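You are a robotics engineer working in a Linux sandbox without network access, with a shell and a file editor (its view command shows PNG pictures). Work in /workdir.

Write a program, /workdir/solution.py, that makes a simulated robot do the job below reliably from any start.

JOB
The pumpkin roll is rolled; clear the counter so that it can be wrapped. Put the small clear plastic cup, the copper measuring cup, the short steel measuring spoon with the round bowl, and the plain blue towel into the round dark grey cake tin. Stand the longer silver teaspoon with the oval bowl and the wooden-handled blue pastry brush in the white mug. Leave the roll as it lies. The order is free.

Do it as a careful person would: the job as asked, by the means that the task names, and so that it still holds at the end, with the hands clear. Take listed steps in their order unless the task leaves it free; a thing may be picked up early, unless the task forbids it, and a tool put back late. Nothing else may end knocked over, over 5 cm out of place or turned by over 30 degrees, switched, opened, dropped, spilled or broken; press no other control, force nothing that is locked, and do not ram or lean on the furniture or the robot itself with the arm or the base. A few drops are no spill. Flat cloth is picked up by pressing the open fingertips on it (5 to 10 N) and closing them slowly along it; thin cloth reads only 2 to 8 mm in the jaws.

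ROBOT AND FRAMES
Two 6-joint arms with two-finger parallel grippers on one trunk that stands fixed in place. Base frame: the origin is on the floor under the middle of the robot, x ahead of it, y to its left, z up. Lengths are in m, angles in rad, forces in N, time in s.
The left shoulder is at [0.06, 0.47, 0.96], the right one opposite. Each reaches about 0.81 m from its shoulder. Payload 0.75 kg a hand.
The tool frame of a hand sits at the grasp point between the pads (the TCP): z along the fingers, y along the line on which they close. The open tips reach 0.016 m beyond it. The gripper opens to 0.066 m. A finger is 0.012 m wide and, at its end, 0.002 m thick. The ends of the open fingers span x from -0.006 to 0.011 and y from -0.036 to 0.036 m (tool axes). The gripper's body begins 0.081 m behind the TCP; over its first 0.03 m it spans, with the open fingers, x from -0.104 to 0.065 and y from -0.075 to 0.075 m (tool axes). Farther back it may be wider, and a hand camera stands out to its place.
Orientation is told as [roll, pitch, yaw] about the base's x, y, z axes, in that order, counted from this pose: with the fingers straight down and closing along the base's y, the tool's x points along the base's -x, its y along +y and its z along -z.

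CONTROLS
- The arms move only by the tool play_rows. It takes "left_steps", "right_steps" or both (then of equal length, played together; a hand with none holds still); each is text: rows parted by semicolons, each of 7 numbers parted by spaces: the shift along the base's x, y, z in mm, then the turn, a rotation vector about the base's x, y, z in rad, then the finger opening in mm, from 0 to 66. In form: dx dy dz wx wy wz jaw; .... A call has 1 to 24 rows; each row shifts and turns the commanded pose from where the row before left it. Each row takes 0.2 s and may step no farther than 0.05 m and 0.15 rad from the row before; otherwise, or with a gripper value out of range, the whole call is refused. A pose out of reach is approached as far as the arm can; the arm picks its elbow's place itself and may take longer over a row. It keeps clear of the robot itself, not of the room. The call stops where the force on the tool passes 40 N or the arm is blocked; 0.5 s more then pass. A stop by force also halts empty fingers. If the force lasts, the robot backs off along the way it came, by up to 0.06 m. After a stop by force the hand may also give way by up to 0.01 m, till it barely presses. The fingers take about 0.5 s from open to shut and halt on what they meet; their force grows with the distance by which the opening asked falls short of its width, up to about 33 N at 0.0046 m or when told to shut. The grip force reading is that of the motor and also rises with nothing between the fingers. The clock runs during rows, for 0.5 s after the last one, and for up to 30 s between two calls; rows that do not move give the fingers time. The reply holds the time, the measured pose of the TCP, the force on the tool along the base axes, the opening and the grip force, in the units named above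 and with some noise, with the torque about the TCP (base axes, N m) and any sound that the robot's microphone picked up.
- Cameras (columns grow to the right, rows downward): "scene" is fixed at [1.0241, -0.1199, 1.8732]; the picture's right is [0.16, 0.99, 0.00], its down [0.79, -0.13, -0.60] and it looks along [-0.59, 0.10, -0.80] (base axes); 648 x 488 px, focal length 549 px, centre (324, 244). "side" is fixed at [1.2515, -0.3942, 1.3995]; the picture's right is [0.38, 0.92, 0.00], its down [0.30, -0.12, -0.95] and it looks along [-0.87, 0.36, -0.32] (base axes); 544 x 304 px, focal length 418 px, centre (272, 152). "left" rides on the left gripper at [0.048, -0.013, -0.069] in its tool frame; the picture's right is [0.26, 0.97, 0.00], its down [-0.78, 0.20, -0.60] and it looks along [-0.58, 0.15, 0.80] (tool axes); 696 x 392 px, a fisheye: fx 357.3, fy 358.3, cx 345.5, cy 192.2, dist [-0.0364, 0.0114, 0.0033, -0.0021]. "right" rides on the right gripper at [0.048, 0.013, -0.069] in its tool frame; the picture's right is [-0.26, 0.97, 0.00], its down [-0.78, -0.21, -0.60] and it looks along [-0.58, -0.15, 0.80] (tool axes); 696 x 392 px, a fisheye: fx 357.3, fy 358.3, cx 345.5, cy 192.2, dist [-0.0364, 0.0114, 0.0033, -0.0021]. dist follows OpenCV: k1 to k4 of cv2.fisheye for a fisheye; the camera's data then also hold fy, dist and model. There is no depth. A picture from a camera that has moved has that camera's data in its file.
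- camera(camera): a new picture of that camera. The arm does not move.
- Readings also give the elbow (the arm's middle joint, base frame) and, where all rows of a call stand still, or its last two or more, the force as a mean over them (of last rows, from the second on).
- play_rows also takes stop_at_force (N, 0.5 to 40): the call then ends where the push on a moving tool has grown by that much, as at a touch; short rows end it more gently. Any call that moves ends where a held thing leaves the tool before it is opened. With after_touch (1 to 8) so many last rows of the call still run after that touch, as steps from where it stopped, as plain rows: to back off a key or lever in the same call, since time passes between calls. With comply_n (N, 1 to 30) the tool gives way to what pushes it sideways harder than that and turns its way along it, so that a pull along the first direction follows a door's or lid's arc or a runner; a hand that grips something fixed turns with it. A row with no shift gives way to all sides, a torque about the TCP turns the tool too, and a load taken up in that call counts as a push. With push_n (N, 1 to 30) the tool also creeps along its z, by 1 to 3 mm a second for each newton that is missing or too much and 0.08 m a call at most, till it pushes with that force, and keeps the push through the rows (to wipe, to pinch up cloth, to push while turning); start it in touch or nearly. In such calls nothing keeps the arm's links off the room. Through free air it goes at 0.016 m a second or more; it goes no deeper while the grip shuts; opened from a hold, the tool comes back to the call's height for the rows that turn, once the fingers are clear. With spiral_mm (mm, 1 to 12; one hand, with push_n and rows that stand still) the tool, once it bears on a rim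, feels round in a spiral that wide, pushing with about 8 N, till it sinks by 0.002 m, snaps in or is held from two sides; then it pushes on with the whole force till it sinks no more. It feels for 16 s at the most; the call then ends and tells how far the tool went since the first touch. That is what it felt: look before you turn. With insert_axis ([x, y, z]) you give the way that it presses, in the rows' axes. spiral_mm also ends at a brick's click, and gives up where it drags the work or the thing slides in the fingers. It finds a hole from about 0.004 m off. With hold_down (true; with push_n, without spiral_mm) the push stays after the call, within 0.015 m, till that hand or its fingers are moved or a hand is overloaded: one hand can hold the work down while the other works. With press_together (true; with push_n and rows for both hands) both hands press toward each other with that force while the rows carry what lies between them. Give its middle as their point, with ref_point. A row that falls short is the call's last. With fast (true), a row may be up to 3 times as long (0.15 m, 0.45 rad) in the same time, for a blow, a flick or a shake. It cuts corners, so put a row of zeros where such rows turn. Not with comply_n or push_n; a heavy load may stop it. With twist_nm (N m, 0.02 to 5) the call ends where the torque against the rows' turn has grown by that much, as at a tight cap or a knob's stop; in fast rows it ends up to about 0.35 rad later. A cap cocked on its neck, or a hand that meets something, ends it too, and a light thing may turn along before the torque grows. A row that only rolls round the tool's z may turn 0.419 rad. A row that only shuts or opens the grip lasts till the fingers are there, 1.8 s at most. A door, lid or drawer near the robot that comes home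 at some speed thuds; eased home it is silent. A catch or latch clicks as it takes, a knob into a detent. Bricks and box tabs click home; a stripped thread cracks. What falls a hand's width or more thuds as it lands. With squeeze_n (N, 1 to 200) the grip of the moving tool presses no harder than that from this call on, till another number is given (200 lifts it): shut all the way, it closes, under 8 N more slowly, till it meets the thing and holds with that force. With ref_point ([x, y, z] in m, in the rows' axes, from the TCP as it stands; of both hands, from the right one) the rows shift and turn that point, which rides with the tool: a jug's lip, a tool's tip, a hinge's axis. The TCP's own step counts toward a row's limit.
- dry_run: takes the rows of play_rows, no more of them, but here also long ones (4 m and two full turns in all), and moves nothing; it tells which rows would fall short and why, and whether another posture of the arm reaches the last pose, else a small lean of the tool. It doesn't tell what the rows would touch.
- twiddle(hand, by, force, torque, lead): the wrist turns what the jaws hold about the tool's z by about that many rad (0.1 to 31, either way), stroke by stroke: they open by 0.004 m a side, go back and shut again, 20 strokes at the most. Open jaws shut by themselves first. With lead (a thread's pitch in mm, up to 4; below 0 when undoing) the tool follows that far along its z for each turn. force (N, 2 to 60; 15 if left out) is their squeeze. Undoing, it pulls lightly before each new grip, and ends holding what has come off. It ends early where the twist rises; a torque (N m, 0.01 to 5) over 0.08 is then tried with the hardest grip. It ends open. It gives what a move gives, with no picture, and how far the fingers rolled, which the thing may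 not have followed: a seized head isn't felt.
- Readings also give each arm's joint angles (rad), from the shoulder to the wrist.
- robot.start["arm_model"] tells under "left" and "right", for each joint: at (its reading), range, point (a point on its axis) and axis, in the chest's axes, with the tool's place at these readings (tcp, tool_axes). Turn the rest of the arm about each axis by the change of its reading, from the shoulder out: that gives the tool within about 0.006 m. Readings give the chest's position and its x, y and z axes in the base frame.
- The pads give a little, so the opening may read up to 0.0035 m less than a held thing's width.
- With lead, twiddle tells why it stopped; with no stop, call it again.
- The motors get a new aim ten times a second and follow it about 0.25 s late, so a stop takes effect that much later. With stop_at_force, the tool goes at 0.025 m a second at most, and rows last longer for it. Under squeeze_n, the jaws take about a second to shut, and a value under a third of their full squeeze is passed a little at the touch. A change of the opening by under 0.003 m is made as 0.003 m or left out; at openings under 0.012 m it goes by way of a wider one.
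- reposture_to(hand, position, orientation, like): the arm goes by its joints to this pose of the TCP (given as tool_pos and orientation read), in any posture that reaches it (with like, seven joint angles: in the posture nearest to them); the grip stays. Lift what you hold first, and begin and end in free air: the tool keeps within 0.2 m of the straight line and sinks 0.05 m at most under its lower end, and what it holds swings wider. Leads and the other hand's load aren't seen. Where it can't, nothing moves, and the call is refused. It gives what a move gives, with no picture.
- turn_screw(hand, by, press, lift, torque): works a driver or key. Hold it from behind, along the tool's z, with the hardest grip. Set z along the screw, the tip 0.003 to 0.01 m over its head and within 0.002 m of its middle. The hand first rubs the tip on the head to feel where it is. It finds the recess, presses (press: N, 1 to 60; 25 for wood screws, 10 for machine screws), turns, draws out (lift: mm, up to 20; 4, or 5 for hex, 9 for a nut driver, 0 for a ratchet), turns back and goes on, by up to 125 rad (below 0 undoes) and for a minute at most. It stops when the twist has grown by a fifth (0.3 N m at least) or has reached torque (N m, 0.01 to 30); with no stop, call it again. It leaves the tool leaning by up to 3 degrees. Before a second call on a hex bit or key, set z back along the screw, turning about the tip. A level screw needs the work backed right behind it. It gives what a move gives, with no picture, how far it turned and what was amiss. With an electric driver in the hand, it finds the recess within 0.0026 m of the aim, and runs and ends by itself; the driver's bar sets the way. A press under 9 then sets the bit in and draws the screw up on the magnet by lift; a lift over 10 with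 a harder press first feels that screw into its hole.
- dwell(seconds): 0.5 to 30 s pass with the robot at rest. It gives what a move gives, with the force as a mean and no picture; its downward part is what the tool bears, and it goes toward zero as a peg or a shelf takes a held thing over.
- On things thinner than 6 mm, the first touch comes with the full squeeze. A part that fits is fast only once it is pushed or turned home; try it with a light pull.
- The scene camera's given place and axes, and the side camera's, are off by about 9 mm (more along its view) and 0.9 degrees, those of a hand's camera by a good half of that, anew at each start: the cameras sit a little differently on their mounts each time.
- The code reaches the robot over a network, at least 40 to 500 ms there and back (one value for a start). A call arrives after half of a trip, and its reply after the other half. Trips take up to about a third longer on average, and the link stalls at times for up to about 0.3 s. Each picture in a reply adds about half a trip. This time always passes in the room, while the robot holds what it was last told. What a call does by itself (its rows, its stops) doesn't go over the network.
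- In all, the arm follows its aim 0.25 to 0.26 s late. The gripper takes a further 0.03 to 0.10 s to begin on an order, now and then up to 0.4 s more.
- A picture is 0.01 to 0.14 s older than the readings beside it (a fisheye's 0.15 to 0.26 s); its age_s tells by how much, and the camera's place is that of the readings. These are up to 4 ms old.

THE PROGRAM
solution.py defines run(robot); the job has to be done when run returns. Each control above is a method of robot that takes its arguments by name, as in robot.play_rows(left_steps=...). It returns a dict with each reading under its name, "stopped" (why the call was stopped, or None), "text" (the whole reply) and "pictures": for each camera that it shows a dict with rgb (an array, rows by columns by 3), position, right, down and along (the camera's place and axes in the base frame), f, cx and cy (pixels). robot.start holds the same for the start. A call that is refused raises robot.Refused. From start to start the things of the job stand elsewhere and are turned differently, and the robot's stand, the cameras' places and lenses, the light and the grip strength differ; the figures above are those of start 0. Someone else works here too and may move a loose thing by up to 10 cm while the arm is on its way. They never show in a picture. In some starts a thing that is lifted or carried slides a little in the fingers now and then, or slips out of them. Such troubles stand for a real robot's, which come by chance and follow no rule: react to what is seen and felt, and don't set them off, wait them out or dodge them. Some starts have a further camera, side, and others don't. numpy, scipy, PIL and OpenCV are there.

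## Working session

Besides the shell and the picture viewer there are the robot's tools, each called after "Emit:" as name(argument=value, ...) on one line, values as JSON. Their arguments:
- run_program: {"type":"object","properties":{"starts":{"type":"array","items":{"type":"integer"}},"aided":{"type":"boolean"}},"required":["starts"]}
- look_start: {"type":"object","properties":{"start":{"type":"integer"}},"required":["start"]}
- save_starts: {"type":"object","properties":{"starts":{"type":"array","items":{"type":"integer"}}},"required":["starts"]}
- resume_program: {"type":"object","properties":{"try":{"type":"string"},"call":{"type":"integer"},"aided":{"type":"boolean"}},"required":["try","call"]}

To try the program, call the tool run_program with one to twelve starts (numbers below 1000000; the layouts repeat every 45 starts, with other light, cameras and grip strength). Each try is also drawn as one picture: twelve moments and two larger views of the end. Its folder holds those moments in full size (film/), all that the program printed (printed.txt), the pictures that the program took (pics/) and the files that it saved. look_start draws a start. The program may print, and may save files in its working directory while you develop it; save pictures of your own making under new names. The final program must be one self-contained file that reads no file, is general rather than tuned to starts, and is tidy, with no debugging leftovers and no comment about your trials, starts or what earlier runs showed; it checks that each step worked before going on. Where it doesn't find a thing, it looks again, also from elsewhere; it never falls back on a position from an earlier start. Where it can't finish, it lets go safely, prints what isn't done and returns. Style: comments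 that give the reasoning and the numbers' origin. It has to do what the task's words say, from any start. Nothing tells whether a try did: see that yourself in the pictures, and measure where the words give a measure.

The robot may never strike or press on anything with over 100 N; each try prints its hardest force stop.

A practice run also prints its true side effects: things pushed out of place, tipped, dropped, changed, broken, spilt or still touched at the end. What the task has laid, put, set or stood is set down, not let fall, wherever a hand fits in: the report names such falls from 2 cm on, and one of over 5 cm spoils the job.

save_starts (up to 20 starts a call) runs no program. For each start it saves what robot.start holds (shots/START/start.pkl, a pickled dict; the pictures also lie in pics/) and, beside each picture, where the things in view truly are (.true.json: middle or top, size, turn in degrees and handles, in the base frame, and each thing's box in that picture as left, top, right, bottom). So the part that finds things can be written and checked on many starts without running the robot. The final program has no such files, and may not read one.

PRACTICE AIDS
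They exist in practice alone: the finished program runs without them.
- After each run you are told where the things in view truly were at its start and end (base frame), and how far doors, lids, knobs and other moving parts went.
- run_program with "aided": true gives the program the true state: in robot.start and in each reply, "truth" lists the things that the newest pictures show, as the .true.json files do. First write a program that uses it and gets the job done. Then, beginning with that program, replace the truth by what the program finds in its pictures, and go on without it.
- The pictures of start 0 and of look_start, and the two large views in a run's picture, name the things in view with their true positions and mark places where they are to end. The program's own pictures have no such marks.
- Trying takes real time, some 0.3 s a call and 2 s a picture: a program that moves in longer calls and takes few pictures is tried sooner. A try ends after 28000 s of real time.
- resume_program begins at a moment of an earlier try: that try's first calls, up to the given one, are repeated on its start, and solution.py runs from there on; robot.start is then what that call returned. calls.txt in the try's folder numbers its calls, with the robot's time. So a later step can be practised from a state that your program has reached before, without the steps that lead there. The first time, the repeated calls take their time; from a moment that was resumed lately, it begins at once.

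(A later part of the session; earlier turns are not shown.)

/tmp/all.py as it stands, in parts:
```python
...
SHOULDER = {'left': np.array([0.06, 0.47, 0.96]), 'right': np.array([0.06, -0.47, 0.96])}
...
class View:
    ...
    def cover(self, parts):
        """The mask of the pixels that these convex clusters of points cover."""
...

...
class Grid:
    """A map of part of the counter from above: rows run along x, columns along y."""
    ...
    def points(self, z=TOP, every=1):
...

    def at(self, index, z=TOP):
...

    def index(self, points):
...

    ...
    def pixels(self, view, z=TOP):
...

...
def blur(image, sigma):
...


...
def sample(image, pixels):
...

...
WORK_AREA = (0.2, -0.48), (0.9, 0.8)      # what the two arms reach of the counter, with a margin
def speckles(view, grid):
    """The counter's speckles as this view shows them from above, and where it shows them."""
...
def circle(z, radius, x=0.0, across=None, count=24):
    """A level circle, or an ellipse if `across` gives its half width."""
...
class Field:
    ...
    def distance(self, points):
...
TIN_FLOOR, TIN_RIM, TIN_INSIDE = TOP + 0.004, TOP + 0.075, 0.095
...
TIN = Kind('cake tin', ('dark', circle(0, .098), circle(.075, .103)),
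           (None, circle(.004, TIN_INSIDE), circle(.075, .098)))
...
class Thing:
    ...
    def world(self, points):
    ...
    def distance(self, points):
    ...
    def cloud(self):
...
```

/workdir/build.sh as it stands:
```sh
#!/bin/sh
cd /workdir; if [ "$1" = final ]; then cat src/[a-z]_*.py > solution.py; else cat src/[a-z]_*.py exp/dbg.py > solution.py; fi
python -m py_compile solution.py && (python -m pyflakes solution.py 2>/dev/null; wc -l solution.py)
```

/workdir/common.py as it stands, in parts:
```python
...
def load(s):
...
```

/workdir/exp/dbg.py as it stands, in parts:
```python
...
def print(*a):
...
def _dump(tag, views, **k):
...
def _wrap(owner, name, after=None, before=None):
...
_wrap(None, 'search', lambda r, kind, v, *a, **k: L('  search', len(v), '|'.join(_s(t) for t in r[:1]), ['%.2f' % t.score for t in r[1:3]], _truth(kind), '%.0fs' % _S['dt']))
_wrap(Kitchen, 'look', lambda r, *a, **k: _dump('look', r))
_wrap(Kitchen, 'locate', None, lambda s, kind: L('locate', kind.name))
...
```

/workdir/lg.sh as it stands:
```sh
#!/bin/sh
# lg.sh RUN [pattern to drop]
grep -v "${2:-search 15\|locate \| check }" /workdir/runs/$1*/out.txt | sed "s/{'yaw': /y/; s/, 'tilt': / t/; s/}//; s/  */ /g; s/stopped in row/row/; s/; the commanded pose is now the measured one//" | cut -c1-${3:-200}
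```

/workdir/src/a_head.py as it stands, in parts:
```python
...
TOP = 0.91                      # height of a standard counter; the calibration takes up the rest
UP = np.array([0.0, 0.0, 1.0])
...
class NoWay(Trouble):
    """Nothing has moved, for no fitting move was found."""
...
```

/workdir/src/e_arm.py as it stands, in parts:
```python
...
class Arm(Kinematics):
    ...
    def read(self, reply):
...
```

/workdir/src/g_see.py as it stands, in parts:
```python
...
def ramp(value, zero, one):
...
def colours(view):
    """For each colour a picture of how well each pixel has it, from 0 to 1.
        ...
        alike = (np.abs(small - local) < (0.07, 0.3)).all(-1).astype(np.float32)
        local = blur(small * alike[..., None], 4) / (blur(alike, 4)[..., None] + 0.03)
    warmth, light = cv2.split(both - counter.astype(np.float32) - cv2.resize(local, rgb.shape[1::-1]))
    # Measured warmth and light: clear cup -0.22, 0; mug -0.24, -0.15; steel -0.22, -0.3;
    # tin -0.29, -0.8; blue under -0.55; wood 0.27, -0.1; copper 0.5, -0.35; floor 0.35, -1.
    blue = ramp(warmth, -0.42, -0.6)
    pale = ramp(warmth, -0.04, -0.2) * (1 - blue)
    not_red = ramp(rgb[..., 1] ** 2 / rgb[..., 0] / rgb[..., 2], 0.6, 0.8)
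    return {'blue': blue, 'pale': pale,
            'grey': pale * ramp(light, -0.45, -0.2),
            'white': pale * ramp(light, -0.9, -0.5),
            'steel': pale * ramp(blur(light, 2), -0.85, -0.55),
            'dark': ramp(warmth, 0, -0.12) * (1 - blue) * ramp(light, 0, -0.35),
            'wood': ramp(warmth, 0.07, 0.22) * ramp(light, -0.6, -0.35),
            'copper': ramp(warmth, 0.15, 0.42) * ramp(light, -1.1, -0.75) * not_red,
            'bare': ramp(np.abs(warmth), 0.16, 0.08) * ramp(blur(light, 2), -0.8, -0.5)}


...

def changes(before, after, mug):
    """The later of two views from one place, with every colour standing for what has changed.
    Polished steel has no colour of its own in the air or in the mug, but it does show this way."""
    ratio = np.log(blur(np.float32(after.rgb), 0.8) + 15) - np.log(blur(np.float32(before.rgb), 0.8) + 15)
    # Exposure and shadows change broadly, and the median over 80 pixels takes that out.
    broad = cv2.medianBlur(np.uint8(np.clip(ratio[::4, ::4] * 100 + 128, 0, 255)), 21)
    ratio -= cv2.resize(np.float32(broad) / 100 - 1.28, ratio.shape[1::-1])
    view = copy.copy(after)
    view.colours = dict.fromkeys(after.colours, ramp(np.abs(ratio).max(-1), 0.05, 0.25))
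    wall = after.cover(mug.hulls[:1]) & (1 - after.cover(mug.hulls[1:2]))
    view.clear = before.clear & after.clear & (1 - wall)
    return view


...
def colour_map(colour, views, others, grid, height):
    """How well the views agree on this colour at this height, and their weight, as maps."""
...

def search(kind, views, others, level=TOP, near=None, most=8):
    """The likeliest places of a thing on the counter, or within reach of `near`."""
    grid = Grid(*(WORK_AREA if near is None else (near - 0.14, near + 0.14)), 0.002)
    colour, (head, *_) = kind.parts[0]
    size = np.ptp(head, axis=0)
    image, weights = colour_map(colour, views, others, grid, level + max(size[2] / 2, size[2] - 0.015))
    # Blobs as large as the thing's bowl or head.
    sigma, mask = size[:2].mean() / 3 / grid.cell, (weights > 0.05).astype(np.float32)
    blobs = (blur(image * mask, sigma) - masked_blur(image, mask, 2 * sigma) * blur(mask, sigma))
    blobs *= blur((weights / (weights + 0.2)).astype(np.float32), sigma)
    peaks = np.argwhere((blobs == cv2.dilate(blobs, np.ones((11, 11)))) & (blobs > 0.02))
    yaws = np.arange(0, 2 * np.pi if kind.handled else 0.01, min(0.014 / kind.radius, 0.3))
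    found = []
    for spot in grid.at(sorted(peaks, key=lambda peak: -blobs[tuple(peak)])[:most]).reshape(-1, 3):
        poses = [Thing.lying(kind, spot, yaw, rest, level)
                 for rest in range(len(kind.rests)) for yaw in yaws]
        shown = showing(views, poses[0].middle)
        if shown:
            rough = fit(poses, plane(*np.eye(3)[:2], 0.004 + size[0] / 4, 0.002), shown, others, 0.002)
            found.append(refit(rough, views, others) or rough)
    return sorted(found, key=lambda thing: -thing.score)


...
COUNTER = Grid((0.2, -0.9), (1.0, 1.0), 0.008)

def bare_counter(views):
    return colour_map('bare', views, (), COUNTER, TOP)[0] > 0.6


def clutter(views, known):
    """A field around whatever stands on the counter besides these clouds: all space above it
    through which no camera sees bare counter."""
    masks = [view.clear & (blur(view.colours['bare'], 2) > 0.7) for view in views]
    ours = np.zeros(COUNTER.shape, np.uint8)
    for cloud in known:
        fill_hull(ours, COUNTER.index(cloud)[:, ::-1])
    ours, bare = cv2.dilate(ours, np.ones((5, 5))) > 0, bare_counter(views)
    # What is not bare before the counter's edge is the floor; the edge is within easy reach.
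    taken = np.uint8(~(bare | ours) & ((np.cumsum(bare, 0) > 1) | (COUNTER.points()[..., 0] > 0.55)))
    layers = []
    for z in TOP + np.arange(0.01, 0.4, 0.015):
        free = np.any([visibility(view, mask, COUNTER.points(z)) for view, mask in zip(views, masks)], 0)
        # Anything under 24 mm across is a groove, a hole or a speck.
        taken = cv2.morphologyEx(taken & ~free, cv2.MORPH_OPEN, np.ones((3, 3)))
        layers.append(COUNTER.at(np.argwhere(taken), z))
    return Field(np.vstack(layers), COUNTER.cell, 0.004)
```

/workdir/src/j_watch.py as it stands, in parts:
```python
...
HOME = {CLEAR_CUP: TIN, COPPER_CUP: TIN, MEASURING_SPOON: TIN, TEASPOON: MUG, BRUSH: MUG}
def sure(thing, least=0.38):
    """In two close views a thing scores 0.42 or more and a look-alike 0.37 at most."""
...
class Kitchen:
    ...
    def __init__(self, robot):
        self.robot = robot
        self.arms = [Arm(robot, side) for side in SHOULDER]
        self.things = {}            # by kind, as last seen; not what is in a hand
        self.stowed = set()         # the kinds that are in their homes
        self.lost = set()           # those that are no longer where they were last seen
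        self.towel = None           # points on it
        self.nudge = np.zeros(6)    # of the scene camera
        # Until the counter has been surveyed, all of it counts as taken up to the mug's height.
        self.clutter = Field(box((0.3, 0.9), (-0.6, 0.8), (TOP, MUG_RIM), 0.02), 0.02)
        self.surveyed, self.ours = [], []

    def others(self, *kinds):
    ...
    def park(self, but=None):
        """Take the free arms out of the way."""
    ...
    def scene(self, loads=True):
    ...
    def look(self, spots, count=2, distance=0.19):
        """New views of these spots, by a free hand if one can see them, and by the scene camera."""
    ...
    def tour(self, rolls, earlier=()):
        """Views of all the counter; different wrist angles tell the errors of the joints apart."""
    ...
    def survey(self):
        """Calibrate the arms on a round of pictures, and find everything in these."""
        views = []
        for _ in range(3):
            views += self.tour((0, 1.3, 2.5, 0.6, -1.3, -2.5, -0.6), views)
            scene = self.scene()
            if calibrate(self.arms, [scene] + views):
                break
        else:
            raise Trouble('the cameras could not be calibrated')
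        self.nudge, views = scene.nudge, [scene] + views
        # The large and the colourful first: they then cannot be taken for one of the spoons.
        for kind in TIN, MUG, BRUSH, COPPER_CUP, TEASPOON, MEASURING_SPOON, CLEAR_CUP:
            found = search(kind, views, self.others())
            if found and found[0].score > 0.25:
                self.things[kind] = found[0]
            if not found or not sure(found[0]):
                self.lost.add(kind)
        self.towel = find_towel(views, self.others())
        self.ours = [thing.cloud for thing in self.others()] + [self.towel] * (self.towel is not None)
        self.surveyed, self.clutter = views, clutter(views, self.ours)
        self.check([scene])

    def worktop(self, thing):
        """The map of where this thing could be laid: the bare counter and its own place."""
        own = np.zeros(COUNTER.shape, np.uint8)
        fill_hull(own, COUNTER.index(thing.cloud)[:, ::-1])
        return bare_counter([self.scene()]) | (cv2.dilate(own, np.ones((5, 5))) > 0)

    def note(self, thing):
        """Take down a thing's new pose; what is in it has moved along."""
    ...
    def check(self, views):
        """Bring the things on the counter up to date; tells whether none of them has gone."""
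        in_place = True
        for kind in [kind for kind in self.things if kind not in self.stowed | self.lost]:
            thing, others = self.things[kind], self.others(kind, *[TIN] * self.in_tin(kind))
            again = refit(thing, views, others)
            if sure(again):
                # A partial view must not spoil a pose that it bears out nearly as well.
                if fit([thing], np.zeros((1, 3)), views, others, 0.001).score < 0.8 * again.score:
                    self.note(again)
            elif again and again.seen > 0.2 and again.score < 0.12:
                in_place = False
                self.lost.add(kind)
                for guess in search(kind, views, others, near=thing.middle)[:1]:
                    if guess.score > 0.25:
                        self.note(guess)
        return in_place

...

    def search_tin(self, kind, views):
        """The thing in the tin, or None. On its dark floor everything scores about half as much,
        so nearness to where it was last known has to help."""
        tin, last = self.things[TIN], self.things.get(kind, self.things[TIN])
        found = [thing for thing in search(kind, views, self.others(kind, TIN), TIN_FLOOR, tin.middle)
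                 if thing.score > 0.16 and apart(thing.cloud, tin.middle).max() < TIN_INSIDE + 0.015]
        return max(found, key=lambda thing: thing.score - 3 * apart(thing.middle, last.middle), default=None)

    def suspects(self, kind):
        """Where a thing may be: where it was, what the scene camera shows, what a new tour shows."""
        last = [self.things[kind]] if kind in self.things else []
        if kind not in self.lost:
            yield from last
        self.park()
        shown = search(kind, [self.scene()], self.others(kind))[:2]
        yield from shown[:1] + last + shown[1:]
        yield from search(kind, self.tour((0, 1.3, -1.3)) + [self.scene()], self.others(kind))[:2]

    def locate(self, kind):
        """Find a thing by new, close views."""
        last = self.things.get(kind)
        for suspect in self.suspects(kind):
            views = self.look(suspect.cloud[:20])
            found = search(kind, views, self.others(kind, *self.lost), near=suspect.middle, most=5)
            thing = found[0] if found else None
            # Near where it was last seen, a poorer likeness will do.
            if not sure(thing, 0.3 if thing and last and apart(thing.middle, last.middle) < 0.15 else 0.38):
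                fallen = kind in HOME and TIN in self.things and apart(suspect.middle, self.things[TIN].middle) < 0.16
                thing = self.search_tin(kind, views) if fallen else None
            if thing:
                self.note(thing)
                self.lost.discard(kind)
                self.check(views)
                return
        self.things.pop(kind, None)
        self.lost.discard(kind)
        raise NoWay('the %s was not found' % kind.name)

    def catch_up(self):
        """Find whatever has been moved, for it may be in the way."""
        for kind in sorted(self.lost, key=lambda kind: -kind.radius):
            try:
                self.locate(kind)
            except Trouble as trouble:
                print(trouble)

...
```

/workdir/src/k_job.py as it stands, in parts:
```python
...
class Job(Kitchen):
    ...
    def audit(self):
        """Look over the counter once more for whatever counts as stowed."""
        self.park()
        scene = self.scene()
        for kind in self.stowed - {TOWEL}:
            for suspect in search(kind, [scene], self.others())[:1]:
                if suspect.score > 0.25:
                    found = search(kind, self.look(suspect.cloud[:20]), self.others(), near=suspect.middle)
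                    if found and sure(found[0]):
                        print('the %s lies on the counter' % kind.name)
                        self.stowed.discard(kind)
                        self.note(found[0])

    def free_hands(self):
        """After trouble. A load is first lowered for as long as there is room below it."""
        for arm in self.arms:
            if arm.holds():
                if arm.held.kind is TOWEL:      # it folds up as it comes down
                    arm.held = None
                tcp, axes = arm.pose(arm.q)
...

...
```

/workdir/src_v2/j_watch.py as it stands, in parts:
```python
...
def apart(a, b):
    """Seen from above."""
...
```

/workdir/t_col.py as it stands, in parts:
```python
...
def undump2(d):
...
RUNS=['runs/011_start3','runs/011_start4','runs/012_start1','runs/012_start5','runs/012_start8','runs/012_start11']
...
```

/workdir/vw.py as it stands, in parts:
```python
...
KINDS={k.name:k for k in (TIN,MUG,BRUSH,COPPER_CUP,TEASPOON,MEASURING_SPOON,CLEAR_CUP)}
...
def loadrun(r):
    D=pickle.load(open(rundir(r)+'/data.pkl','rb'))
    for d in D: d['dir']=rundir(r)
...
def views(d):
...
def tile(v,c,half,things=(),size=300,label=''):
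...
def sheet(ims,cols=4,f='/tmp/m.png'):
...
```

```bash
cd /workdir; ./lg.sh 016_start2 'search 15\|locate \| check \|reach miss\|lifted' 170 | sed -n '22,62p'; echo; ./lg.sh 016_start1 'search 15\|locate \| check \|reach miss\|lifted' 170
```

```text
[133 274s] search 2 measuring spoon [428.5 339. 921. ] yaw 270 rest 0 sc 0.34 seen 0.87 ['0.34', '0.31'] TRUE@133 [525. 261. 921.] y-130.0 t0 1s
[133 274s] === stow teaspoon
[140 285s] search 3 teaspoon [405. 81. 914.5] yaw 0 rest 0 sc 0.47 seen 2.06 ['0.24', '0.13'] TRUE@140 [450. 80. 917.] y-180.0 t0 2s
[140 285s] direct inf None 1s
[142 293s] relay 5.1 ('left', 'tilt 41 cost 1.4 open 27', 'teaspoon [ 367.9 -118.5 914.5] yaw -44 rest 0') 6s
[150 311s] shut opening 5.0 grip 22.1
[155 320s] let go at opening 4.6
[156 322s] SOUND thud, thud
[157 324s] === stow teaspoon
[165 342s] search 3 teaspoon [406.4 -29. 915.5] yaw 94 rest 1 sc 0.19 seen 0.72 ['0.17', '0.16'] TRUE@165 [ 452. -208. 7.] y140.0 t0 2s
[168 353s] search 1 teaspoon [892.5 130. 914.5] yaw 261 rest 0 sc 0.18 seen 0.36 ['0.14', '0.13'] TRUE@168 [ 452. -208. 7.] y140.0 t0 1s
[169 353s] search 1 teaspoon [892.5 130.5 914.5] yaw 261 rest 0 sc 0.18 seen 0.36 ['0.17', '0.15'] TRUE@169 [ 452. -208. 7.] y140.0 t0 1s
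[176 368s] search 3 teaspoon [ 221.4 -164. 915.5] yaw 272 rest 1 sc 0.19 seen 0.91 ['0.16', '0.16'] TRUE@176 [ 452. -208. 7.] y140.0 t0 2s
[179 379s] search 1 teaspoon [ 863.5 -377.5 914.5] yaw 43 rest 0 sc 0.14 seen 0.31 ['0.14', '0.13'] TRUE@179 [ 452. -208. 7.] y140.0 t0 1s
[203 438s] search 7 teaspoon [885. -65.5 915.5] yaw 93 rest 1 sc 0.24 seen 1.67 ['0.24', '0.22'] TRUE@203 [ 452. -208. 7.] y140.0 t0 3s
[204 438s] search 1 teaspoon [882. -14. 914.5] yaw 89 rest 0 sc 0.15 seen 0.35 ['0.14', '0.13'] TRUE@204 [ 452. -208. 7.] y140.0 t0 1s
[205 438s] search 1 teaspoon [892.5 130.5 914.5] yaw 261 rest 0 sc 0.18 seen 0.36 ['0.18', '0.17'] TRUE@205 [ 452. -208. 7.] y140.0 t0 1s
[205 438s] PRINT the teaspoon was not found
[205 438s] let go at opening 26.7
[206 444s] === stow pastry brush
[213 455s] search 3 pastry brush [407.5 12. 915.5] yaw 0 rest 0 sc 0.48 seen 2.07 [] TRUE@213 [480. 10. 916.] y180.0 t0 1s
[213 455s] direct 3.3 ('right', 'tilt 40 cost 1.1 open 44', 'x 0.055', 'drop', 'tilt 76 cost 2.3 open 40') 1s
[223 478s] shut opening 21.1 grip 22.1
[224 480s] drop tilt 77 cost 2.4 open 40 [ 579.8 -81.6 1029.8] lean 28 end -1
[231 497s] drop tilt 77 cost 2.5 open 40 [ 580. -84.5 1029.1] lean 28 end -1
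[235 501s] in hand pastry brush [ 539.4 -93.3 1184.1] sc 0.48 seen 0.75 shift [ 1. -0. -1.] turn [ 0. 0. -0.] TRUE@235 [ 574. -87. 1118.] y-168.0 t119 0s
[237 507s] let go at opening 21.1
[243 514s] standing pastry brush [ 558.2 -88.6 1065.1] sc 0.30 seen 0.68 az 194 foot -30 [ 590.3 -80.4 1019.6] TRUE@243 [ 600. -81. 1003.] y-168.0 t125 2s
[243 514s] === audit
[248 536s] search 1 clear cup [ 784.5 -283.5 929.6] yaw 251 rest 4 sc 0.33 seen 0.31 ['0.28', '0.27'] TRUE@248 [616. 263. 934.] y174.0 t80 1s
[257 563s] search 3 clear cup [ 924. -238. 929.6] yaw 235 rest 4 sc 0.23 seen 0.71 ['0.19', '0.18'] TRUE@257 [616. 263. 934.] y174.0 t80 3s
[257 563s] search 1 copper cup [470.5 654.5 932.4] yaw 100 rest 4 sc 0.19 seen 0.33 ['0.16', '0.11'] TRUE@257 [569. 342. 929.] y-170.0 t180 1s
[257 563s] search 1 measuring spoon [874. 233. 917.] yaw 103 rest 1 sc 0.22 seen 0.21 ['0.19', '0.18'] TRUE@257 [525. 261. 921.] y-130.0 t0 1s
[257 563s] search 1 pastry brush [639.5 573. 915.5] yaw 0 rest 0 sc 0.14 seen 0.19 ['0.14', '0.12'] TRUE@257 [ 600. -81. 1003.] y-168.0 t125 1s
[257 563s] === stow teaspoon
[260 578s] search 1 teaspoon [892.5 130. 914.5] yaw 261 rest 0 sc 0.18 seen 0.36 ['0.14', '0.13'] TRUE@260 [ 452. -208. 7.] y140.0 t0 1s
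[261 578s] search 1 teaspoon [892.5 130. 914.5] yaw 261 rest 0 sc 0.18 seen 0.36 ['0.17', '0.15'] TRUE@261 [ 452. -208. 7.] y140.0 t0 1s
[262 578s] search 1 teaspoon [ 994. -338. 914.5] yaw 24 rest 0 sc 0.14 seen 0.16 ['0.14', '0.13'] TRUE@262 [ 452. -208. 7.] y140.0 t0 1s
[286 635s] search 7 teaspoon [897. 129.5 915.5] yaw 259 rest 1 sc 0.24 seen 1.50 ['0.23', '0.21'] TRUE@286 [ 452. -208. 7.] y140.0 t0 3s
[287 635s] search 1 teaspoon [892.5 130.5 914.5] yaw 261 rest 0 sc 0.18 seen 0.36 ['0.17', '0.16'] TRUE@287 [ 452. -208. 7.] y140.0 t0 1s
[288 635s] search 1 teaspoon [892.5 130.5 914.5] yaw 261 rest 0 sc 0.18 seen 0.36 ['0.18', '0.17'] TRUE@288 [ 452. -208. 7.] y140.0 t0 1s

[ 49 107s] calibrate True 15 9s
[ 49 107s] === stow clear cup
[ 50 107s] search 1 clear cup [593.5 127. 929.8] yaw 260 rest 2 sc 0.40 seen 0.34 ['0.33', '0.27'] TRUE@50 [595. 117. 936.] y132.0 t79 1s
[ 57 152s] search 3 clear cup [594. 124.5 929.7] yaw 263 rest 5 sc 0.32 seen 2.03 [] TRUE@57 [595. 117. 936.] y132.0 t79 1s
[ 59 160s] search 1 mug [ 641. -232. 957.5] yaw 19 rest 0 sc 0.40 seen 0.40 ['0.13', '0.12'] TRUE@59 [ 658. -233. 957.] y19.0 t0 1s
[ 67 176s] search 3 mug [ 642. -232. 957.5] yaw 19 rest 0 sc 0.54 seen 1.87 ['0.08', '0.07'] TRUE@67 [ 658. -233. 957.] y19.0 t0 1s
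[ 67 176s] direct 5.4 ('left', 'tilt 24 cost 3.7 open 66', 'x 0.000', 'drop', 'tilt 14 cost 1.7 open 60') 1s
[ 77 205s] shut opening 46.7 grip 8.8
[ 78 207s] drop tilt 15 cost 1.7 open 60 [543.8 275.3 942.5] lean 17 end -1
[ 82 216s] let go at opening 46.7
[ 89 226s] search 2 clear cup [568. 288. 933.6] yaw 197 rest 6 sc 0.15 seen 1.11 ['0.07'] TRUE@89 [573. 276. 934.] y-169.0 t80 0s
[ 89 226s] PRINT the clear cup is not seen in the cake tin
[ 89 226s] === stow clear cup
[ 91 232s] search 1 clear cup [845. -25.5 929.6] yaw 0 rest 4 sc 0.33 seen 0.18 ['0.27', '0.26'] TRUE@91 [573. 276. 934.] y-169.0 t80 1s
[ 96 244s] search 2 clear cup [839.5 -69. 929.8] yaw 123 rest 2 sc 0.29 seen 0.82 ['0.26', '0.24'] TRUE@96 [573. 276. 934.] y-169.0 t80 1s
[104 261s] search 3 clear cup [513.7 171. 929.8] yaw 20 rest 2 sc 0.05 seen 0.32 [] TRUE@104 [573. 276. 934.] y-169.0 t80 1s
[104 261s] search 3 clear cup [561.5 279. 933.7] yaw 281 rest 7 sc 0.17 seen 2.01 ['0.02'] TRUE@104 [573. 276. 934.] y-169.0 t80 1s
[104 261s] === stow copper cup
[111 276s] search 3 copper cup [617. 76. 925.] yaw 79 rest 0 sc 0.60 seen 2.17 [] TRUE@111 [618. 79. 925.] y78.0 t180 1s
[111 276s] direct 3.8 ('left', 'tilt 39 cost 1.6 open 66', 'x 0.000', 'drop', 'tilt 23 cost 2.3 open 66') 1s
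[119 294s] shut opening 54.5 grip 9.7
[120 296s] drop tilt 20 cost 2.1 open 66 [521. 354.5 944.2] lean 76 end -1
[124 308s] let go at opening 54.5
[131 317s] search 2 copper cup [520.5 351.5 929. ] yaw 200 rest 0 sc 0.34 seen 1.20 [] TRUE@131 [513. 343. 929.] y-157.0 t180 0s
[131 317s] === stow measuring spoon
[138 329s] search 3 measuring spoon [500. 116. 917.] yaw 89 rest 0 sc 0.54 seen 2.09 ['0.23', '0.15'] TRUE@138 [500. 134. 917.] y90.0 t0 1s
[138 329s] direct 3.3 ('left', 'tilt 5 cost 1.0 open 28', 'x 0.033', 'drop', 'tilt 0 cost 2.3 open 20') 1s
[146 345s] shut opening 6.3 grip 32.9
[147 348s] drop tilt 3 cost 2.0 open 20 [508.9 259.6 939.5] lean 80 end 1
[152 362s] let go at opening 6.0
[159 372s] search 2 measuring spoon [374. 390. 921.] yaw 255 rest 0 sc 0.28 seen 0.60 ['0.24', '0.23'] TRUE@159 [506. 261. 921.] y-65.0 t0 1s
[159 372s] === stow teaspoon
[166 387s] search 3 teaspoon [353. 84. 914.5] yaw 0 rest 0 sc 0.55 seen 2.09 ['0.25'] TRUE@166 [400. 80. 917.] y-180.0 t0 1s
[166 387s] direct inf None 0s
[169 397s] relay 3.6 ('left', 'tilt 0 cost 0.7 open 27', 'teaspoon [453.6 134.7 914.5] yaw -152 rest 0') 3s
[178 419s] shut opening 4.7 grip 32.9
[184 434s] let go at opening 4.5
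[186 438s] === stow teaspoon
[193 450s] search 3 teaspoon [449.6 134.7 914.5] yaw 208 rest 0 sc 0.55 seen 2.07 ['0.27', '0.13'] TRUE@193 [409. 108. 917.] y27.0 t0 2s
[193 450s] direct 2.9 ('right', 'tilt 37 cost 1.2 open 27', 'x 0.080', 'drop', 'tilt 45 cost 1.7 open 23') 0s
[202 473s] shut opening 6.5 grip 33.3
[203 476s] drop tilt 44 cost 1.6 open 23 [ 631.3 -223.5 1028.2] lean 15 end 1
[206 483s] drop tilt 44 cost 1.6 open 23 [ 631. -223.7 1028.2] lean 15 end 1
[208 486s] in hand teaspoon [ 644.7 -220.8 1056.5] sc 0.29 seen 0.34 shift [ 3. -0. -1.2] turn [-0. 0.9 0. ] TRUE@208 [ 641. -216. 1101.] y-76.0 t84 0s
[210 492s] let go at opening 6.5
[214 498s] standing teaspoon [ 638.9 -213. 942.2] sc 0.30 seen 0.37 az 65 foot 6 [ 643.7 -202.8 983.3] TRUE@214 [ 645. -219. 980.] y-94.0 t67 0s
[214 498s] === stow pastry brush
[221 510s] search 3 pastry brush [357. 14. 915.5] yaw 0 rest 0 sc 0.50 seen 2.07 [] TRUE@221 [430. 10. 916.] y180.0 t0 1s
[221 510s] direct 4.1 ('right', 'tilt 31 cost 0.9 open 44', 'x 0.055', 'drop', 'tilt 48 cost 3.2 open 40') 1s
[230 535s] shut opening 20.5 grip 33.0
[231 537s] drop tilt 45 cost 3.3 open 40 [ 615.4 -212.6 1043.9] lean 26 end -1
[233 543s] drop tilt 46 cost 3.3 open 40 [ 616.9 -211.7 1043.7] lean 26 end -1
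[235 546s] in hand pastry brush [ 595.8 -160.6 1193.7] sc 0.35 seen 0.39 shift [-5. -0. -2.] turn [-0. 0. -0.] TRUE@235 [ 613. -197. 1126.] y121.0 t75 0s
[237 551s] let go at opening 20.5
[241 557s] standing pastry brush [ 616.6 -169.8 1082.2] sc 0.28 seen 0.40 az 105 foot -9 [ 623.3 -192.5 1031.1] TRUE@241 [ 627. -214. 1004.] y115.0 t55 1s
[241 557s] === audit
[243 562s] search 1 clear cup [845.5 -26. 929.6] yaw 0 rest 4 sc 0.33 seen 0.18 ['0.27', '0.26'] TRUE@243 [573. 276. 934.] y-169.0 t80 1s
[244 562s] search 1 clear cup [845.5 -26. 929.6] yaw 0 rest 4 sc 0.33 seen 0.19 ['0.26', '0.16'] TRUE@244 [573. 276. 934.] y-169.0 t80 1s
[244 562s] search 1 measuring spoon [825. -1. 917.] yaw 272 rest 1 sc 0.20 seen 0.21 ['0.18', '0.18'] TRUE@244 [506. 261. 921.] y-65.0 t0 1s
[244 562s] search 1 copper cup [336. 293.5 932.4] yaw 348 rest 6 sc 0.17 seen 0.28 ['0.16', '0.16'] TRUE@244 [513. 343. 929.] y-157.0 t180 2s
[244 562s] search 1 teaspoon [842. 134. 914.5] yaw 262 rest 0 sc 0.17 seen 0.38 ['0.17', '0.16'] TRUE@244 [ 644. -218. 981.] y-90.0 t67 1s
[244 562s] search 1 pastry brush [595. 569.5 915.5] yaw 90 rest 0 sc 0.12 seen 0.16 ['0.11', '0.10'] TRUE@244 [ 627. -214. 1004.] y115.0 t55 1s
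[244 562s] === towel
[248 576s] take the towel left tilt 0 cost 0.1 open 66 [518.6 519.5 936. ]
[253 583s] towel lies True
[259 608s] lower the towel into the tin left tilt 9 cost 0.5 open 35 [505.3 303. 967.8]
[264 621s] let go at opening 5.0
[271 634s] towel cm2 [94.1 0. ] [0.509, 0.292, 0.941]
[272 639s] PRINT The counter is cleared.
[272 639s] done cpu 88
```

```bash
cd /workdir && python - <<'E'
from vw import *
ims=[]
for r in ('016_start2','016_start1'):
    D=loadrun(r); d=D[0]; v=views(d)[0]
    G=Grid((0.2,-0.6),(0.9,0.6),0.002)
    top=sample(v.rgb[...,::-1].copy(),G.pixels(v))
    b=bare_counter([v]); bb=sample(np.uint8(b)*255,np.float32(COUNTER.index(G.points())[...,::-1]))
    cv2.circle(top,tuple(int(x) for x in G.index(np.array([.368,-.118,0]))[::-1]),4,(0,0,255),-1)
    ims+=[top[::-1,::-1],cv2.cvtColor(bb,cv2.COLOR_GRAY2BGR)[::-1,::-1]]
sheet(ims,2)
E
```

```text
(no output)
```

View /tmp/m.png

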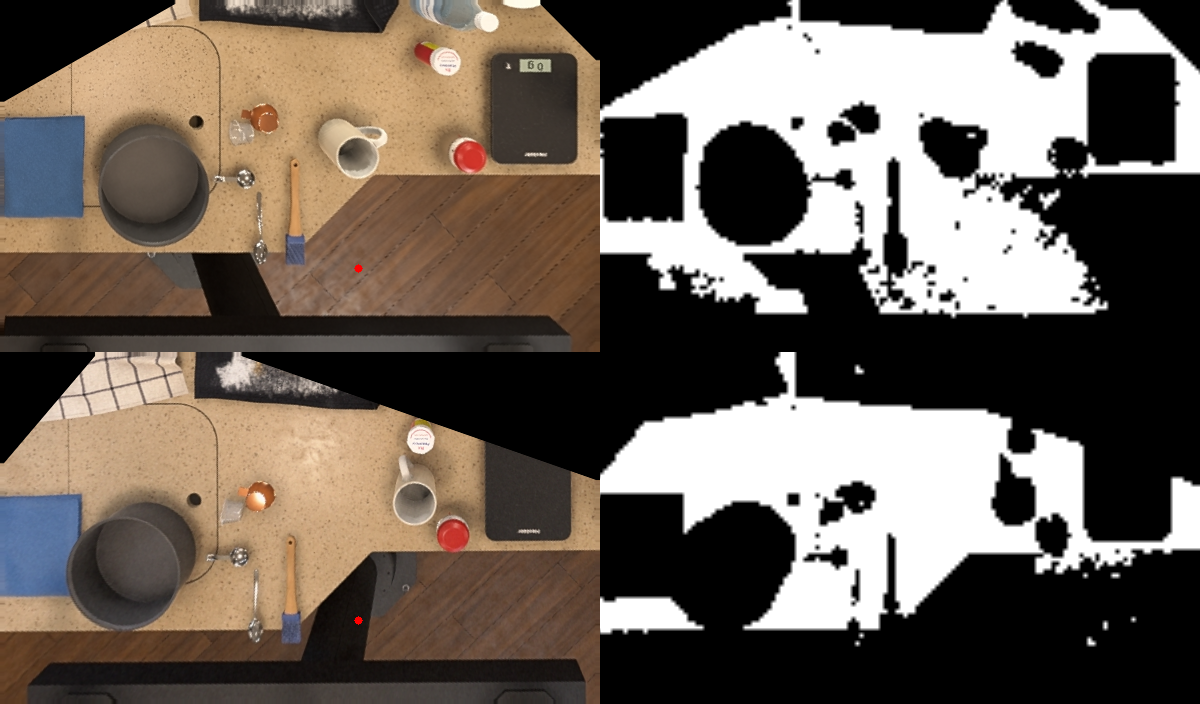

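```bash
cd /workdir && python - <<'E'
s=open('src/g_see.py').read()
old=s[s.index("def bare_counter("):s.index("def clutter(")]
new='''def bare_counter(views):
    return colour_map('bare', views, (), COUNTER, TOP)[0] > 0.6


def find_slab(views):
    """The map of the counter's extent. Colour does not tell it from a floor that shines, but only
    at its height do the speckles of different views coincide."""
    grid = Grid(*WORK_AREA)
    bands, masks = (np.array(maps) for maps in zip(*(speckles(view, grid) for view in views)))
    power = (bands ** 2).sum(0)
    agreement = blur(bands.sum(0) ** 2 - power, 8) / (blur((masks.sum(0) - 1) * power, 8) + 1)
    # It is about 0.5 on the counter and 0 elsewhere. Closing fills in what lies under things.
    slab = np.uint8(sample(agreement, np.float32(grid.index(COUNTER.points())[..., ::-1])) > 0.2)
    slab = cv2.morphologyEx(slab, cv2.MORPH_OPEN, np.ones((3, 3)))
    return cv2.morphologyEx(slab, cv2.MORPH_CLOSE, cv2.getStructuringElement(cv2.MORPH_ELLIPSE, (13, 13))) > 0


'''
s=s.replace(old,new)
open('src/g_see.py','w').write(s)
E
cat > t_slab.py <<'E'
from t_col import *
from vw import sheet
ims=[]
for r in RUNS:
    D=pickle.load(open(r+'/data.pkl','rb'))
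    if r==RUNS[0]: print(D.keys())
    vs=[undump2(d) for d in D['views']]
    grid = Grid(*WORK_AREA)
    bands, masks = (np.array(maps) for maps in zip(*(speckles(view, grid) for view in vs)))
    power = (bands ** 2).sum(0)
    ag = blur(bands.sum(0) ** 2 - power, 8) / (blur((masks.sum(0) - 1) * power, 8) + 1)
    G=Grid((0.2,-0.5),(0.9,0.7),0.003); top=sample(vs[0].rgb[...,::-1].copy(),G.pixels(vs[0]))
    b=sample(np.uint8(find_slab(vs))*255,np.float32(COUNTER.index(G.points())[...,::-1]))
    cv2.drawContours(top,cv2.findContours(np.uint8(b>127),cv2.RETR_LIST,cv2.CHAIN_APPROX_NONE)[0],-1,(0,255,0),1)
    a=cv2.applyColorMap(np.uint8(np.clip(sample(ag,np.float32(grid.index(G.points())[...,::-1]))*255,0,255)),cv2.COLORMAP_TURBO)
    ims.append(np.vstack([top[::-1,::-1],a[::-1,::-1]]))
sheet(ims,3)
E
python t_slab.py
```

```text
dict_keys(['scene', 'scene2', 'survey', 'close', 'truth', 'truth2'])Traceback (most recent call last):
  File "/workdir/t_slab.py", line 7, in <module>
    vs=[undump2(d) for d in D['views']]
                            ~^^^^^^^^^
KeyError: 'views'
```

```bash
cd /workdir && sed -i "s/D\['views'\]/[D['scene2']]+D['survey']/" t_slab.py && python t_slab.py
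```

```text
dict_keys(['scene', 'scene2', 'survey', 'close', 'truth', 'truth2'])
```

View /tmp/m.png

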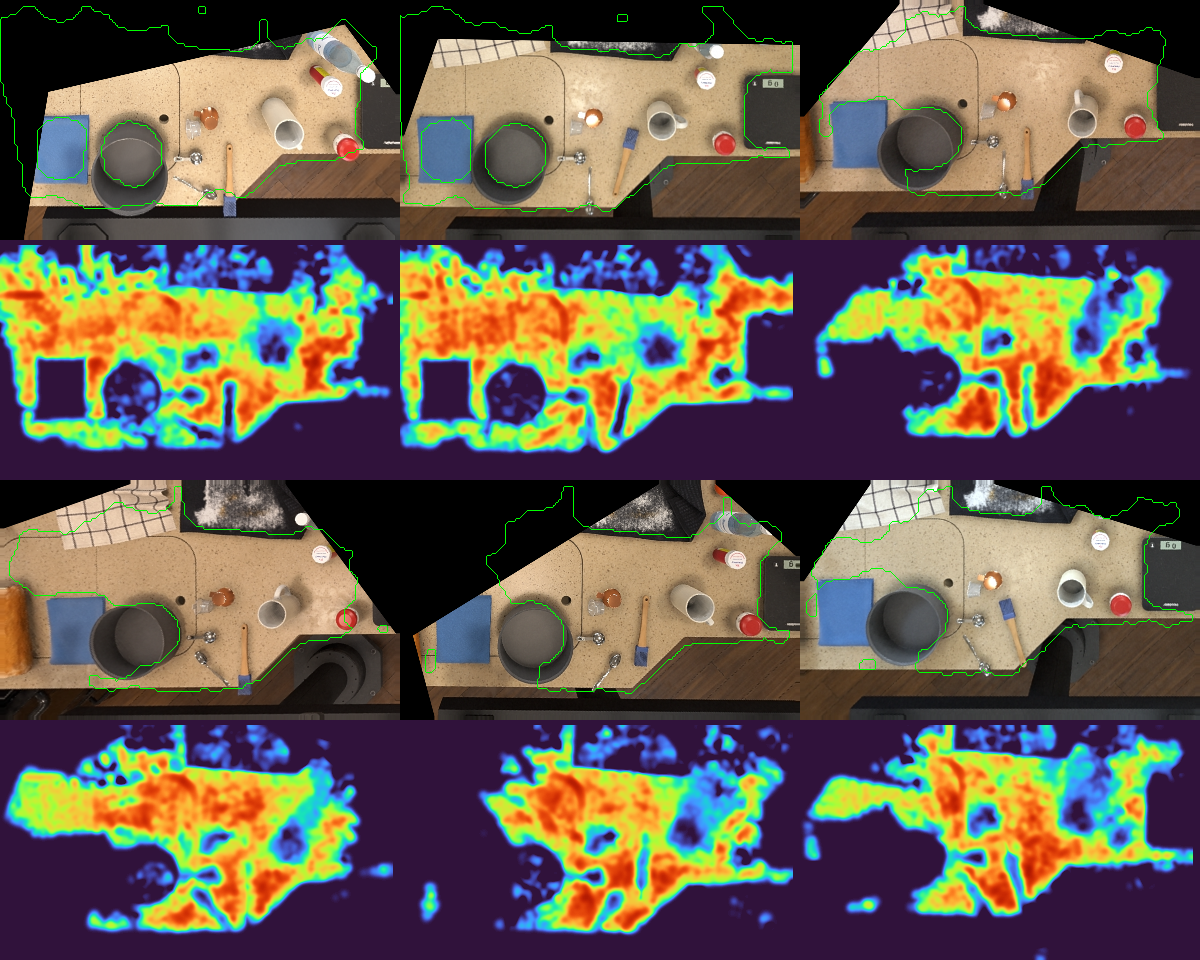

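```bash
cd /workdir && python - <<'E'
s=open('src/g_see.py').read()
old=s[s.index("    return cv2.morphologyEx(slab, cv2.MORPH_CLOSE"):s.index("def clutter(")]
s=s.replace(old,'''    slab = cv2.morphologyEx(slab, cv2.MORPH_CLOSE, cv2.getStructuringElement(cv2.MORPH_ELLIPSE, (13, 13)))
    return cv2.erode(slab, np.ones((3, 3))) > 0        # the blur has widened it by a cell


''')
s=s.replace('''def search(kind, views, others, level=TOP, near=None, most=8):
    """The likeliest places of a thing on the counter, or within reach of `near`."""
''','''def search(kind, views, others, level=TOP, near=None, radius=0.14, most=8):
    """The likeliest places of a thing where the arms can reach, and within `radius` of `near`."""
''')
s=s.replace('''    peaks = np.argwhere((blobs ==''','''    blobs *= np.min([apart(grid.points(), shoulder) for shoulder in SHOULDER.values()], 0) < 0.85
    if near is not None:
        blobs *= apart(grid.points(), near) < radius
    peaks = np.argwhere((blobs ==''')
open('src/g_see.py','w').write(s)
s=open('src/j_watch.py').read()
s=s.replace("return bare_counter([self.scene()]) | (cv2.dilate(own, np.ones((5, 5))) > 0)","return self.slab & (bare_counter([self.scene()]) | (cv2.dilate(own, np.ones((5, 5))) > 0))")
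s=s.replace("        self.surveyed, self.clutter = views, clutter(views, self.ours)","        self.surveyed, self.slab, self.clutter = views, find_slab(views), clutter(views, self.ours)")
s=s.replace("        self.surveyed, self.ours = [], []","        self.surveyed, self.ours, self.slab = [], [], None")
s=s.replace("TIN_FLOOR, tin.middle)\n","TIN_FLOOR, tin.middle, TIN_INSIDE)\n")
open('src/j_watch.py','w').write(s)
s=open('src/k_job.py').read()
s=s.replace('''            for suspect in search(kind, [scene], self.others())[:1]:
                if suspect.score > 0.25:
''','''            for suspect in search(kind, [scene], self.others())[:2]:
                if suspect.score > 0.22 and self.clutter.distance(suspect.cloud).min() > 0.01:
''')
open('src/k_job.py','w').write(s)
s=open('exp/dbg.py').read()
s=s.replace("_wrap(Kitchen, 'look',","_wrap(Kitchen, 'survey', lambda r, s: _dump('survey', s.surveyed, slab=s.slab, errors=[a.errors for a in s.arms]))\n_wrap(Kitchen, 'look',")
open('exp/dbg.py','w').write(s)
E
python - <<'E'
from vw import *
ims=[]
for r,ns in (('016_start1',(57,89,104)),('016_start2',None)):
    D=loadrun(r)
    if not ns: ns=[d['n'] for d in D if d['tag']=='look'][:2]
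    for d in D:
        if d['tag']=='look' and d['n'] in ns:
            c=np.array(d['truth']['small clear cup']['centre'])-.006*UP
            for v in views(d)[:-1]:
                a=tile(v,c,.06,size=170,label=str(d['n'])); w=copy.copy(v); w.rgb=np.uint8(255*v.colours['grey'][...,None]*np.ones(3)); b=tile(w,c,.06,size=170)
                ims.append(np.vstack([a,b]))
sheet(ims,8)
E
```

```text
(no output)
```

View /tmp/m.png

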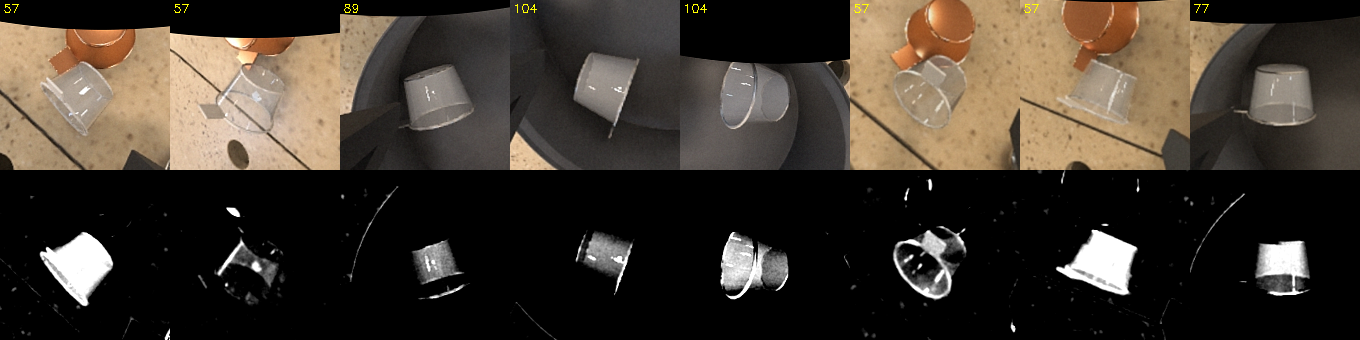

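```bash
cd /workdir && python - <<'E'
s=open('src/g_see.py').read()
s=s.replace("    return {'blue': blue, 'pale': pale,\n","    return {'light': light, 'blue': blue, 'pale': pale,\n")
s=s.replace('''def changes(before''','''def against_tin(view, tin):
    """The view with grey and steel standing for whatever is lighter than the tin's dark floor."""
    light, floor = view.colours['light'], view.cover([tin.world(circle(.004, .08))]) & view.clear
    lighter = ramp(light - (np.median(light[floor > 0]) if floor.any() else 0), 0.05, 0.4)
    view = copy.copy(view)
    view.colours = dict(view.colours, **dict.fromkeys(('grey', 'steel'), lighter * view.colours['pale']))
    return view


def changes(before''')
open('src/g_see.py','w').write(s)
s=open('src/j_watch.py').read()
old=s[s.index("    def search_tin("):s.index("    def catch_up(")]
new='''    def search_tin(self, kind, views):
        """The thing in the tin, or None. The things in there look much alike, so nearness to
        where it was last known has to help."""
        tin, last = self.things[TIN], self.things.get(kind, self.things[TIN])
        found = search(kind, [against_tin(view, tin) for view in views], self.others(kind, TIN),
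                       TIN_FLOOR, tin.middle, TIN_INSIDE, 4)
        return max((thing for thing in found
                    if thing.score > 0.2 and apart(thing.cloud, tin.middle).max() < TIN_INSIDE + 0.015),
                   key=lambda thing: thing.score - 3 * apart(thing.middle, last.middle), default=None)

    def candidates(self, kind, views, others, near=None):
        """The likeliest places of a thing on the counter. What the survey took for clutter is
        probably a look-alike, and is marked down."""
        found = search(kind, views, others, near=near)
        for thing in found:
            thing.score -= 0.1 * (np.median(self.clutter.distance(thing.cloud)) < 0.005)
        return sorted((thing for thing in found if thing.score > 0.17), key=lambda thing: -thing.score)

    def suspects(self, kind):
        """Where a thing may be: where it was, what the scene camera shows, what a new tour shows."""
        last = [self.things[kind]] if kind in self.things else []
        if kind not in self.lost:
            yield from last
        self.park()
        shown = self.candidates(kind, [self.scene()], self.others(kind))[:2]
        yield from sorted(last + shown, key=lambda thing: -getattr(thing, 'score', 0.25))
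        yield from self.candidates(kind, self.tour((0, 1.3, -1.3)) + [self.scene()], self.others(kind))[:3]

    def locate(self, kind):
        """Find a thing by new, close views."""
        for suspect in self.suspects(kind):
            views = self.look(suspect.cloud[:20])
            thing = next(iter(self.candidates(kind, views, self.others(kind, *self.lost), suspect.middle)), None)
            if not sure(thing, 0.28):
                by_tin = TIN in self.things and apart(suspect.middle, self.things[TIN].middle) < 0.16
                thing = self.search_tin(kind, views) if by_tin and kind in HOME else None
            if thing:
                self.note(thing)
                self.lost.discard(kind)
                self.check(views)
                return
        self.things.pop(kind, None)
        self.lost.discard(kind)
        raise NoWay('the %s was not found' % kind.name)

'''
s=s.replace(old,new)
s=s.replace('''                for guess in search(kind, views, others, near=thing.middle)[:1]:
                    if guess.score > 0.25:
                        self.note(guess)
''','''                for guess in self.candidates(kind, views, others, thing.middle)[:1]:
                    if guess.score > 0.25:
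                        self.note(guess)
''')
open('src/j_watch.py','w').write(s)
s=open('src/k_job.py').read()
old=s[s.index("            for suspect in search(kind, [scene], self.others())"):s.index("    def free_hands(")]
new='''            for suspect in self.candidates(kind, [scene], self.others())[:1]:
                if suspect.score > 0.22:
                    found = self.candidates(kind, self.look(suspect.cloud[:20]), self.others(), suspect.middle)
                    if found and sure(found[0]):
                        print('the %s lies on the counter' % kind.name)
                        self.stowed.discard(kind)
                        self.note(found[0])

'''
s=s.replace(old,new)
open('src/k_job.py','w').write(s)
E
cat > t_tin.py <<'E'
from vw import *
N={'clear cup':'small clear cup','copper cup':'copper measuring cup','measuring spoon':'steel measuring spoon'}
for r in sys.argv[1:]:
    for d in loadrun(r):
        if d['tag']!='look': continue
        T={k:thing(t) for k,t in d['things'].items()}; tin=T['cake tin']; vs=views(d)
        if apart(vs[0].position,tin.middle)>.2 or 'towel' in d['stowed']: continue
        for k in N:
            if k in d['stowed'] or N[k] not in d['truth']: continue
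            c=np.array(d['truth'][N[k]]['centre']); inside=apart(c,tin.middle)<.095
            if not inside and not os.environ.get('ALL'): continue
            f=search(KINDS[k],[against_tin(v,tin) for v in vs],[t for n,t in T.items() if n not in(k,'cake tin')],TIN_FLOOR,tin.middle,TIN_INSIDE,4)
            print(r,d['n'],k,'in' if inside else 'OUT',['%.2f/%.1f d%d'%(t.score,t.seen,1000*apart(t.cloud.mean(0),c)) for t in f if apart(t.cloud, tin.middle).max() < TIN_INSIDE + 0.015])
E
ALL=1 python t_tin.py 014_start0 014_start3 016_start1 016_start2
```

```text
014_start0 55 clear cup OUT ['0.25/1.6 d135']Traceback (most recent call last):
  File "/workdir/t_tin.py", line 12, in <module>
    f=search(KINDS[k],[against_tin(v,tin) for v in vs],[t for n,t in T.items() if n not in(k,'cake tin')],TIN_FLOOR,tin.middle,TIN_INSIDE,4)
  File "/tmp/all.py", line 990, in search
    for spot in grid.at(sorted(peaks, key=lambda peak: -blobs[tuple(peak)])[:most]).reshape(-1, 3):
                ~~~~~~~^^^^^^^^^^^^^^^^^^^^^^^^^^^^^^^^^^^^^^^^^^^^^^^^^^^^^^^^^^^^
  File "/tmp/all.py", line 271, in at
    xy = self.low + np.asarray(index) * self.cell
         ~~~~~~~~~^~~~~~~~~~~~~~~~~~~~~~~~~~~~~~~
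ValueError: operands could not be broadcast together with shapes (2,) (0,) 
```

```bash
cd /workdir && python - <<'E'
s=open('src/g_see.py').read()
s=s.replace("for spot in grid.at(sorted(peaks, key=lambda peak: -blobs[tuple(peak)])[:most]).reshape(-1, 3):","for spot in grid.at(peaks[np.argsort(-blobs[tuple(peaks.T)])[:most]]):")
open('src/g_see.py','w').write(s)
E
ALL=1 python t_tin.py 014_start0 014_start3 016_start1 016_start2 | grep -v "\[\]" | cut -c1-120
```

```text
014_start0 55 clear cup OUT ['0.25/1.6 d135']
014_start0 55 measuring spoon OUT ['0.24/1.7 d139']
014_start0 79 clear cup in ['0.46/1.2 d10', '0.16/1.0 d21']
014_start0 79 measuring spoon OUT ['0.29/0.5 d134', '0.26/1.0 d83', '0.17/0.4 d112', '0.14/0.6 d145']
014_start0 86 measuring spoon OUT ['0.16/0.7 d112', '0.10/0.5 d87']
014_start0 152 measuring spoon OUT ['0.17/0.9 d113']
014_start0 189 measuring spoon OUT ['0.18/1.0 d122', '0.11/0.8 d205']
014_start0 213 measuring spoon in ['0.26/0.5 d71', '0.17/0.3 d54', '0.12/0.8 d26', '0.10/0.4 d81']
014_start3 67 clear cup OUT ['0.20/0.9 d131', '0.14/0.4 d262']
014_start3 67 measuring spoon OUT ['0.19/1.1 d157', '0.07/0.4 d142']
014_start3 91 clear cup in ['0.39/1.3 d7']
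014_start3 91 measuring spoon OUT ['0.13/1.0 d176', '0.12/0.9 d135']
014_start3 98 measuring spoon OUT ['0.10/0.2 d145', '0.09/0.7 d124', '0.08/0.7 d226']
014_start3 122 copper cup in ['0.30/1.3 d10']
014_start3 122 measuring spoon OUT ['0.15/0.4 d139', '0.11/0.5 d130', '0.10/0.5 d234']
014_start3 129 measuring spoon OUT ['0.14/1.5 d110', '0.06/0.5 d237', '0.03/1.2 d145']
014_start3 157 measuring spoon OUT ['0.16/1.2 d119', '0.06/0.5 d237', '0.04/1.1 d151']
014_start3 190 measuring spoon in ['0.29/1.3 d19', '0.29/1.3 d20', '0.12/0.4 d76', '0.06/0.5 d116']
016_start1 57 clear cup OUT ['0.09/2.0 d131', '0.06/1.6 d168', '0.01/1.0 d242']
016_start1 57 measuring spoon OUT ['0.12/1.9 d165', '0.11/1.9 d151', '0.08/1.2 d203', '0.04/1.5 d135']
016_start1 89 clear cup in ['0.34/1.2 d10', '0.09/1.1 d113']
016_start1 89 measuring spoon OUT ['0.18/0.6 d157', '0.09/0.9 d125', '0.07/1.1 d189']
016_start1 104 clear cup in ['0.49/1.8 d9', '0.04/1.2 d102']
016_start1 104 measuring spoon OUT ['0.23/0.8 d155', '0.09/1.2 d169', '0.04/1.0 d220']
016_start1 131 copper cup in ['0.34/1.2 d8']
016_start1 131 measuring spoon OUT ['0.09/1.2 d174', '0.07/0.2 d121', '0.03/0.7 d206']
016_start1 138 measuring spoon OUT ['0.04/1.5 d151']
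016_start1 159 measuring spoon in ['0.17/0.9 d35', '0.13/1.2 d7', '0.11/0.6 d71']
016_start2 57 clear cup OUT ['0.22/2.0 d132', '0.08/0.4 d263']
016_start2 77 clear cup in ['0.52/1.2 d7', '0.11/1.2 d58']
016_start2 77 measuring spoon OUT ['0.26/0.5 d154', '0.10/1.2 d166', '0.07/1.1 d201']
016_start2 105 copper cup in ['0.26/1.3 d8']
016_start2 105 measuring spoon OUT ['0.16/0.6 d167', '0.14/0.6 d164']
016_start2 112 measuring spoon OUT ['0.20/0.4 d201']
016_start2 133 measuring spoon in ['0.37/1.1 d8', '0.18/1.0 d27', '0.10/0.4 d97', '0.08/0.5 d92']
```

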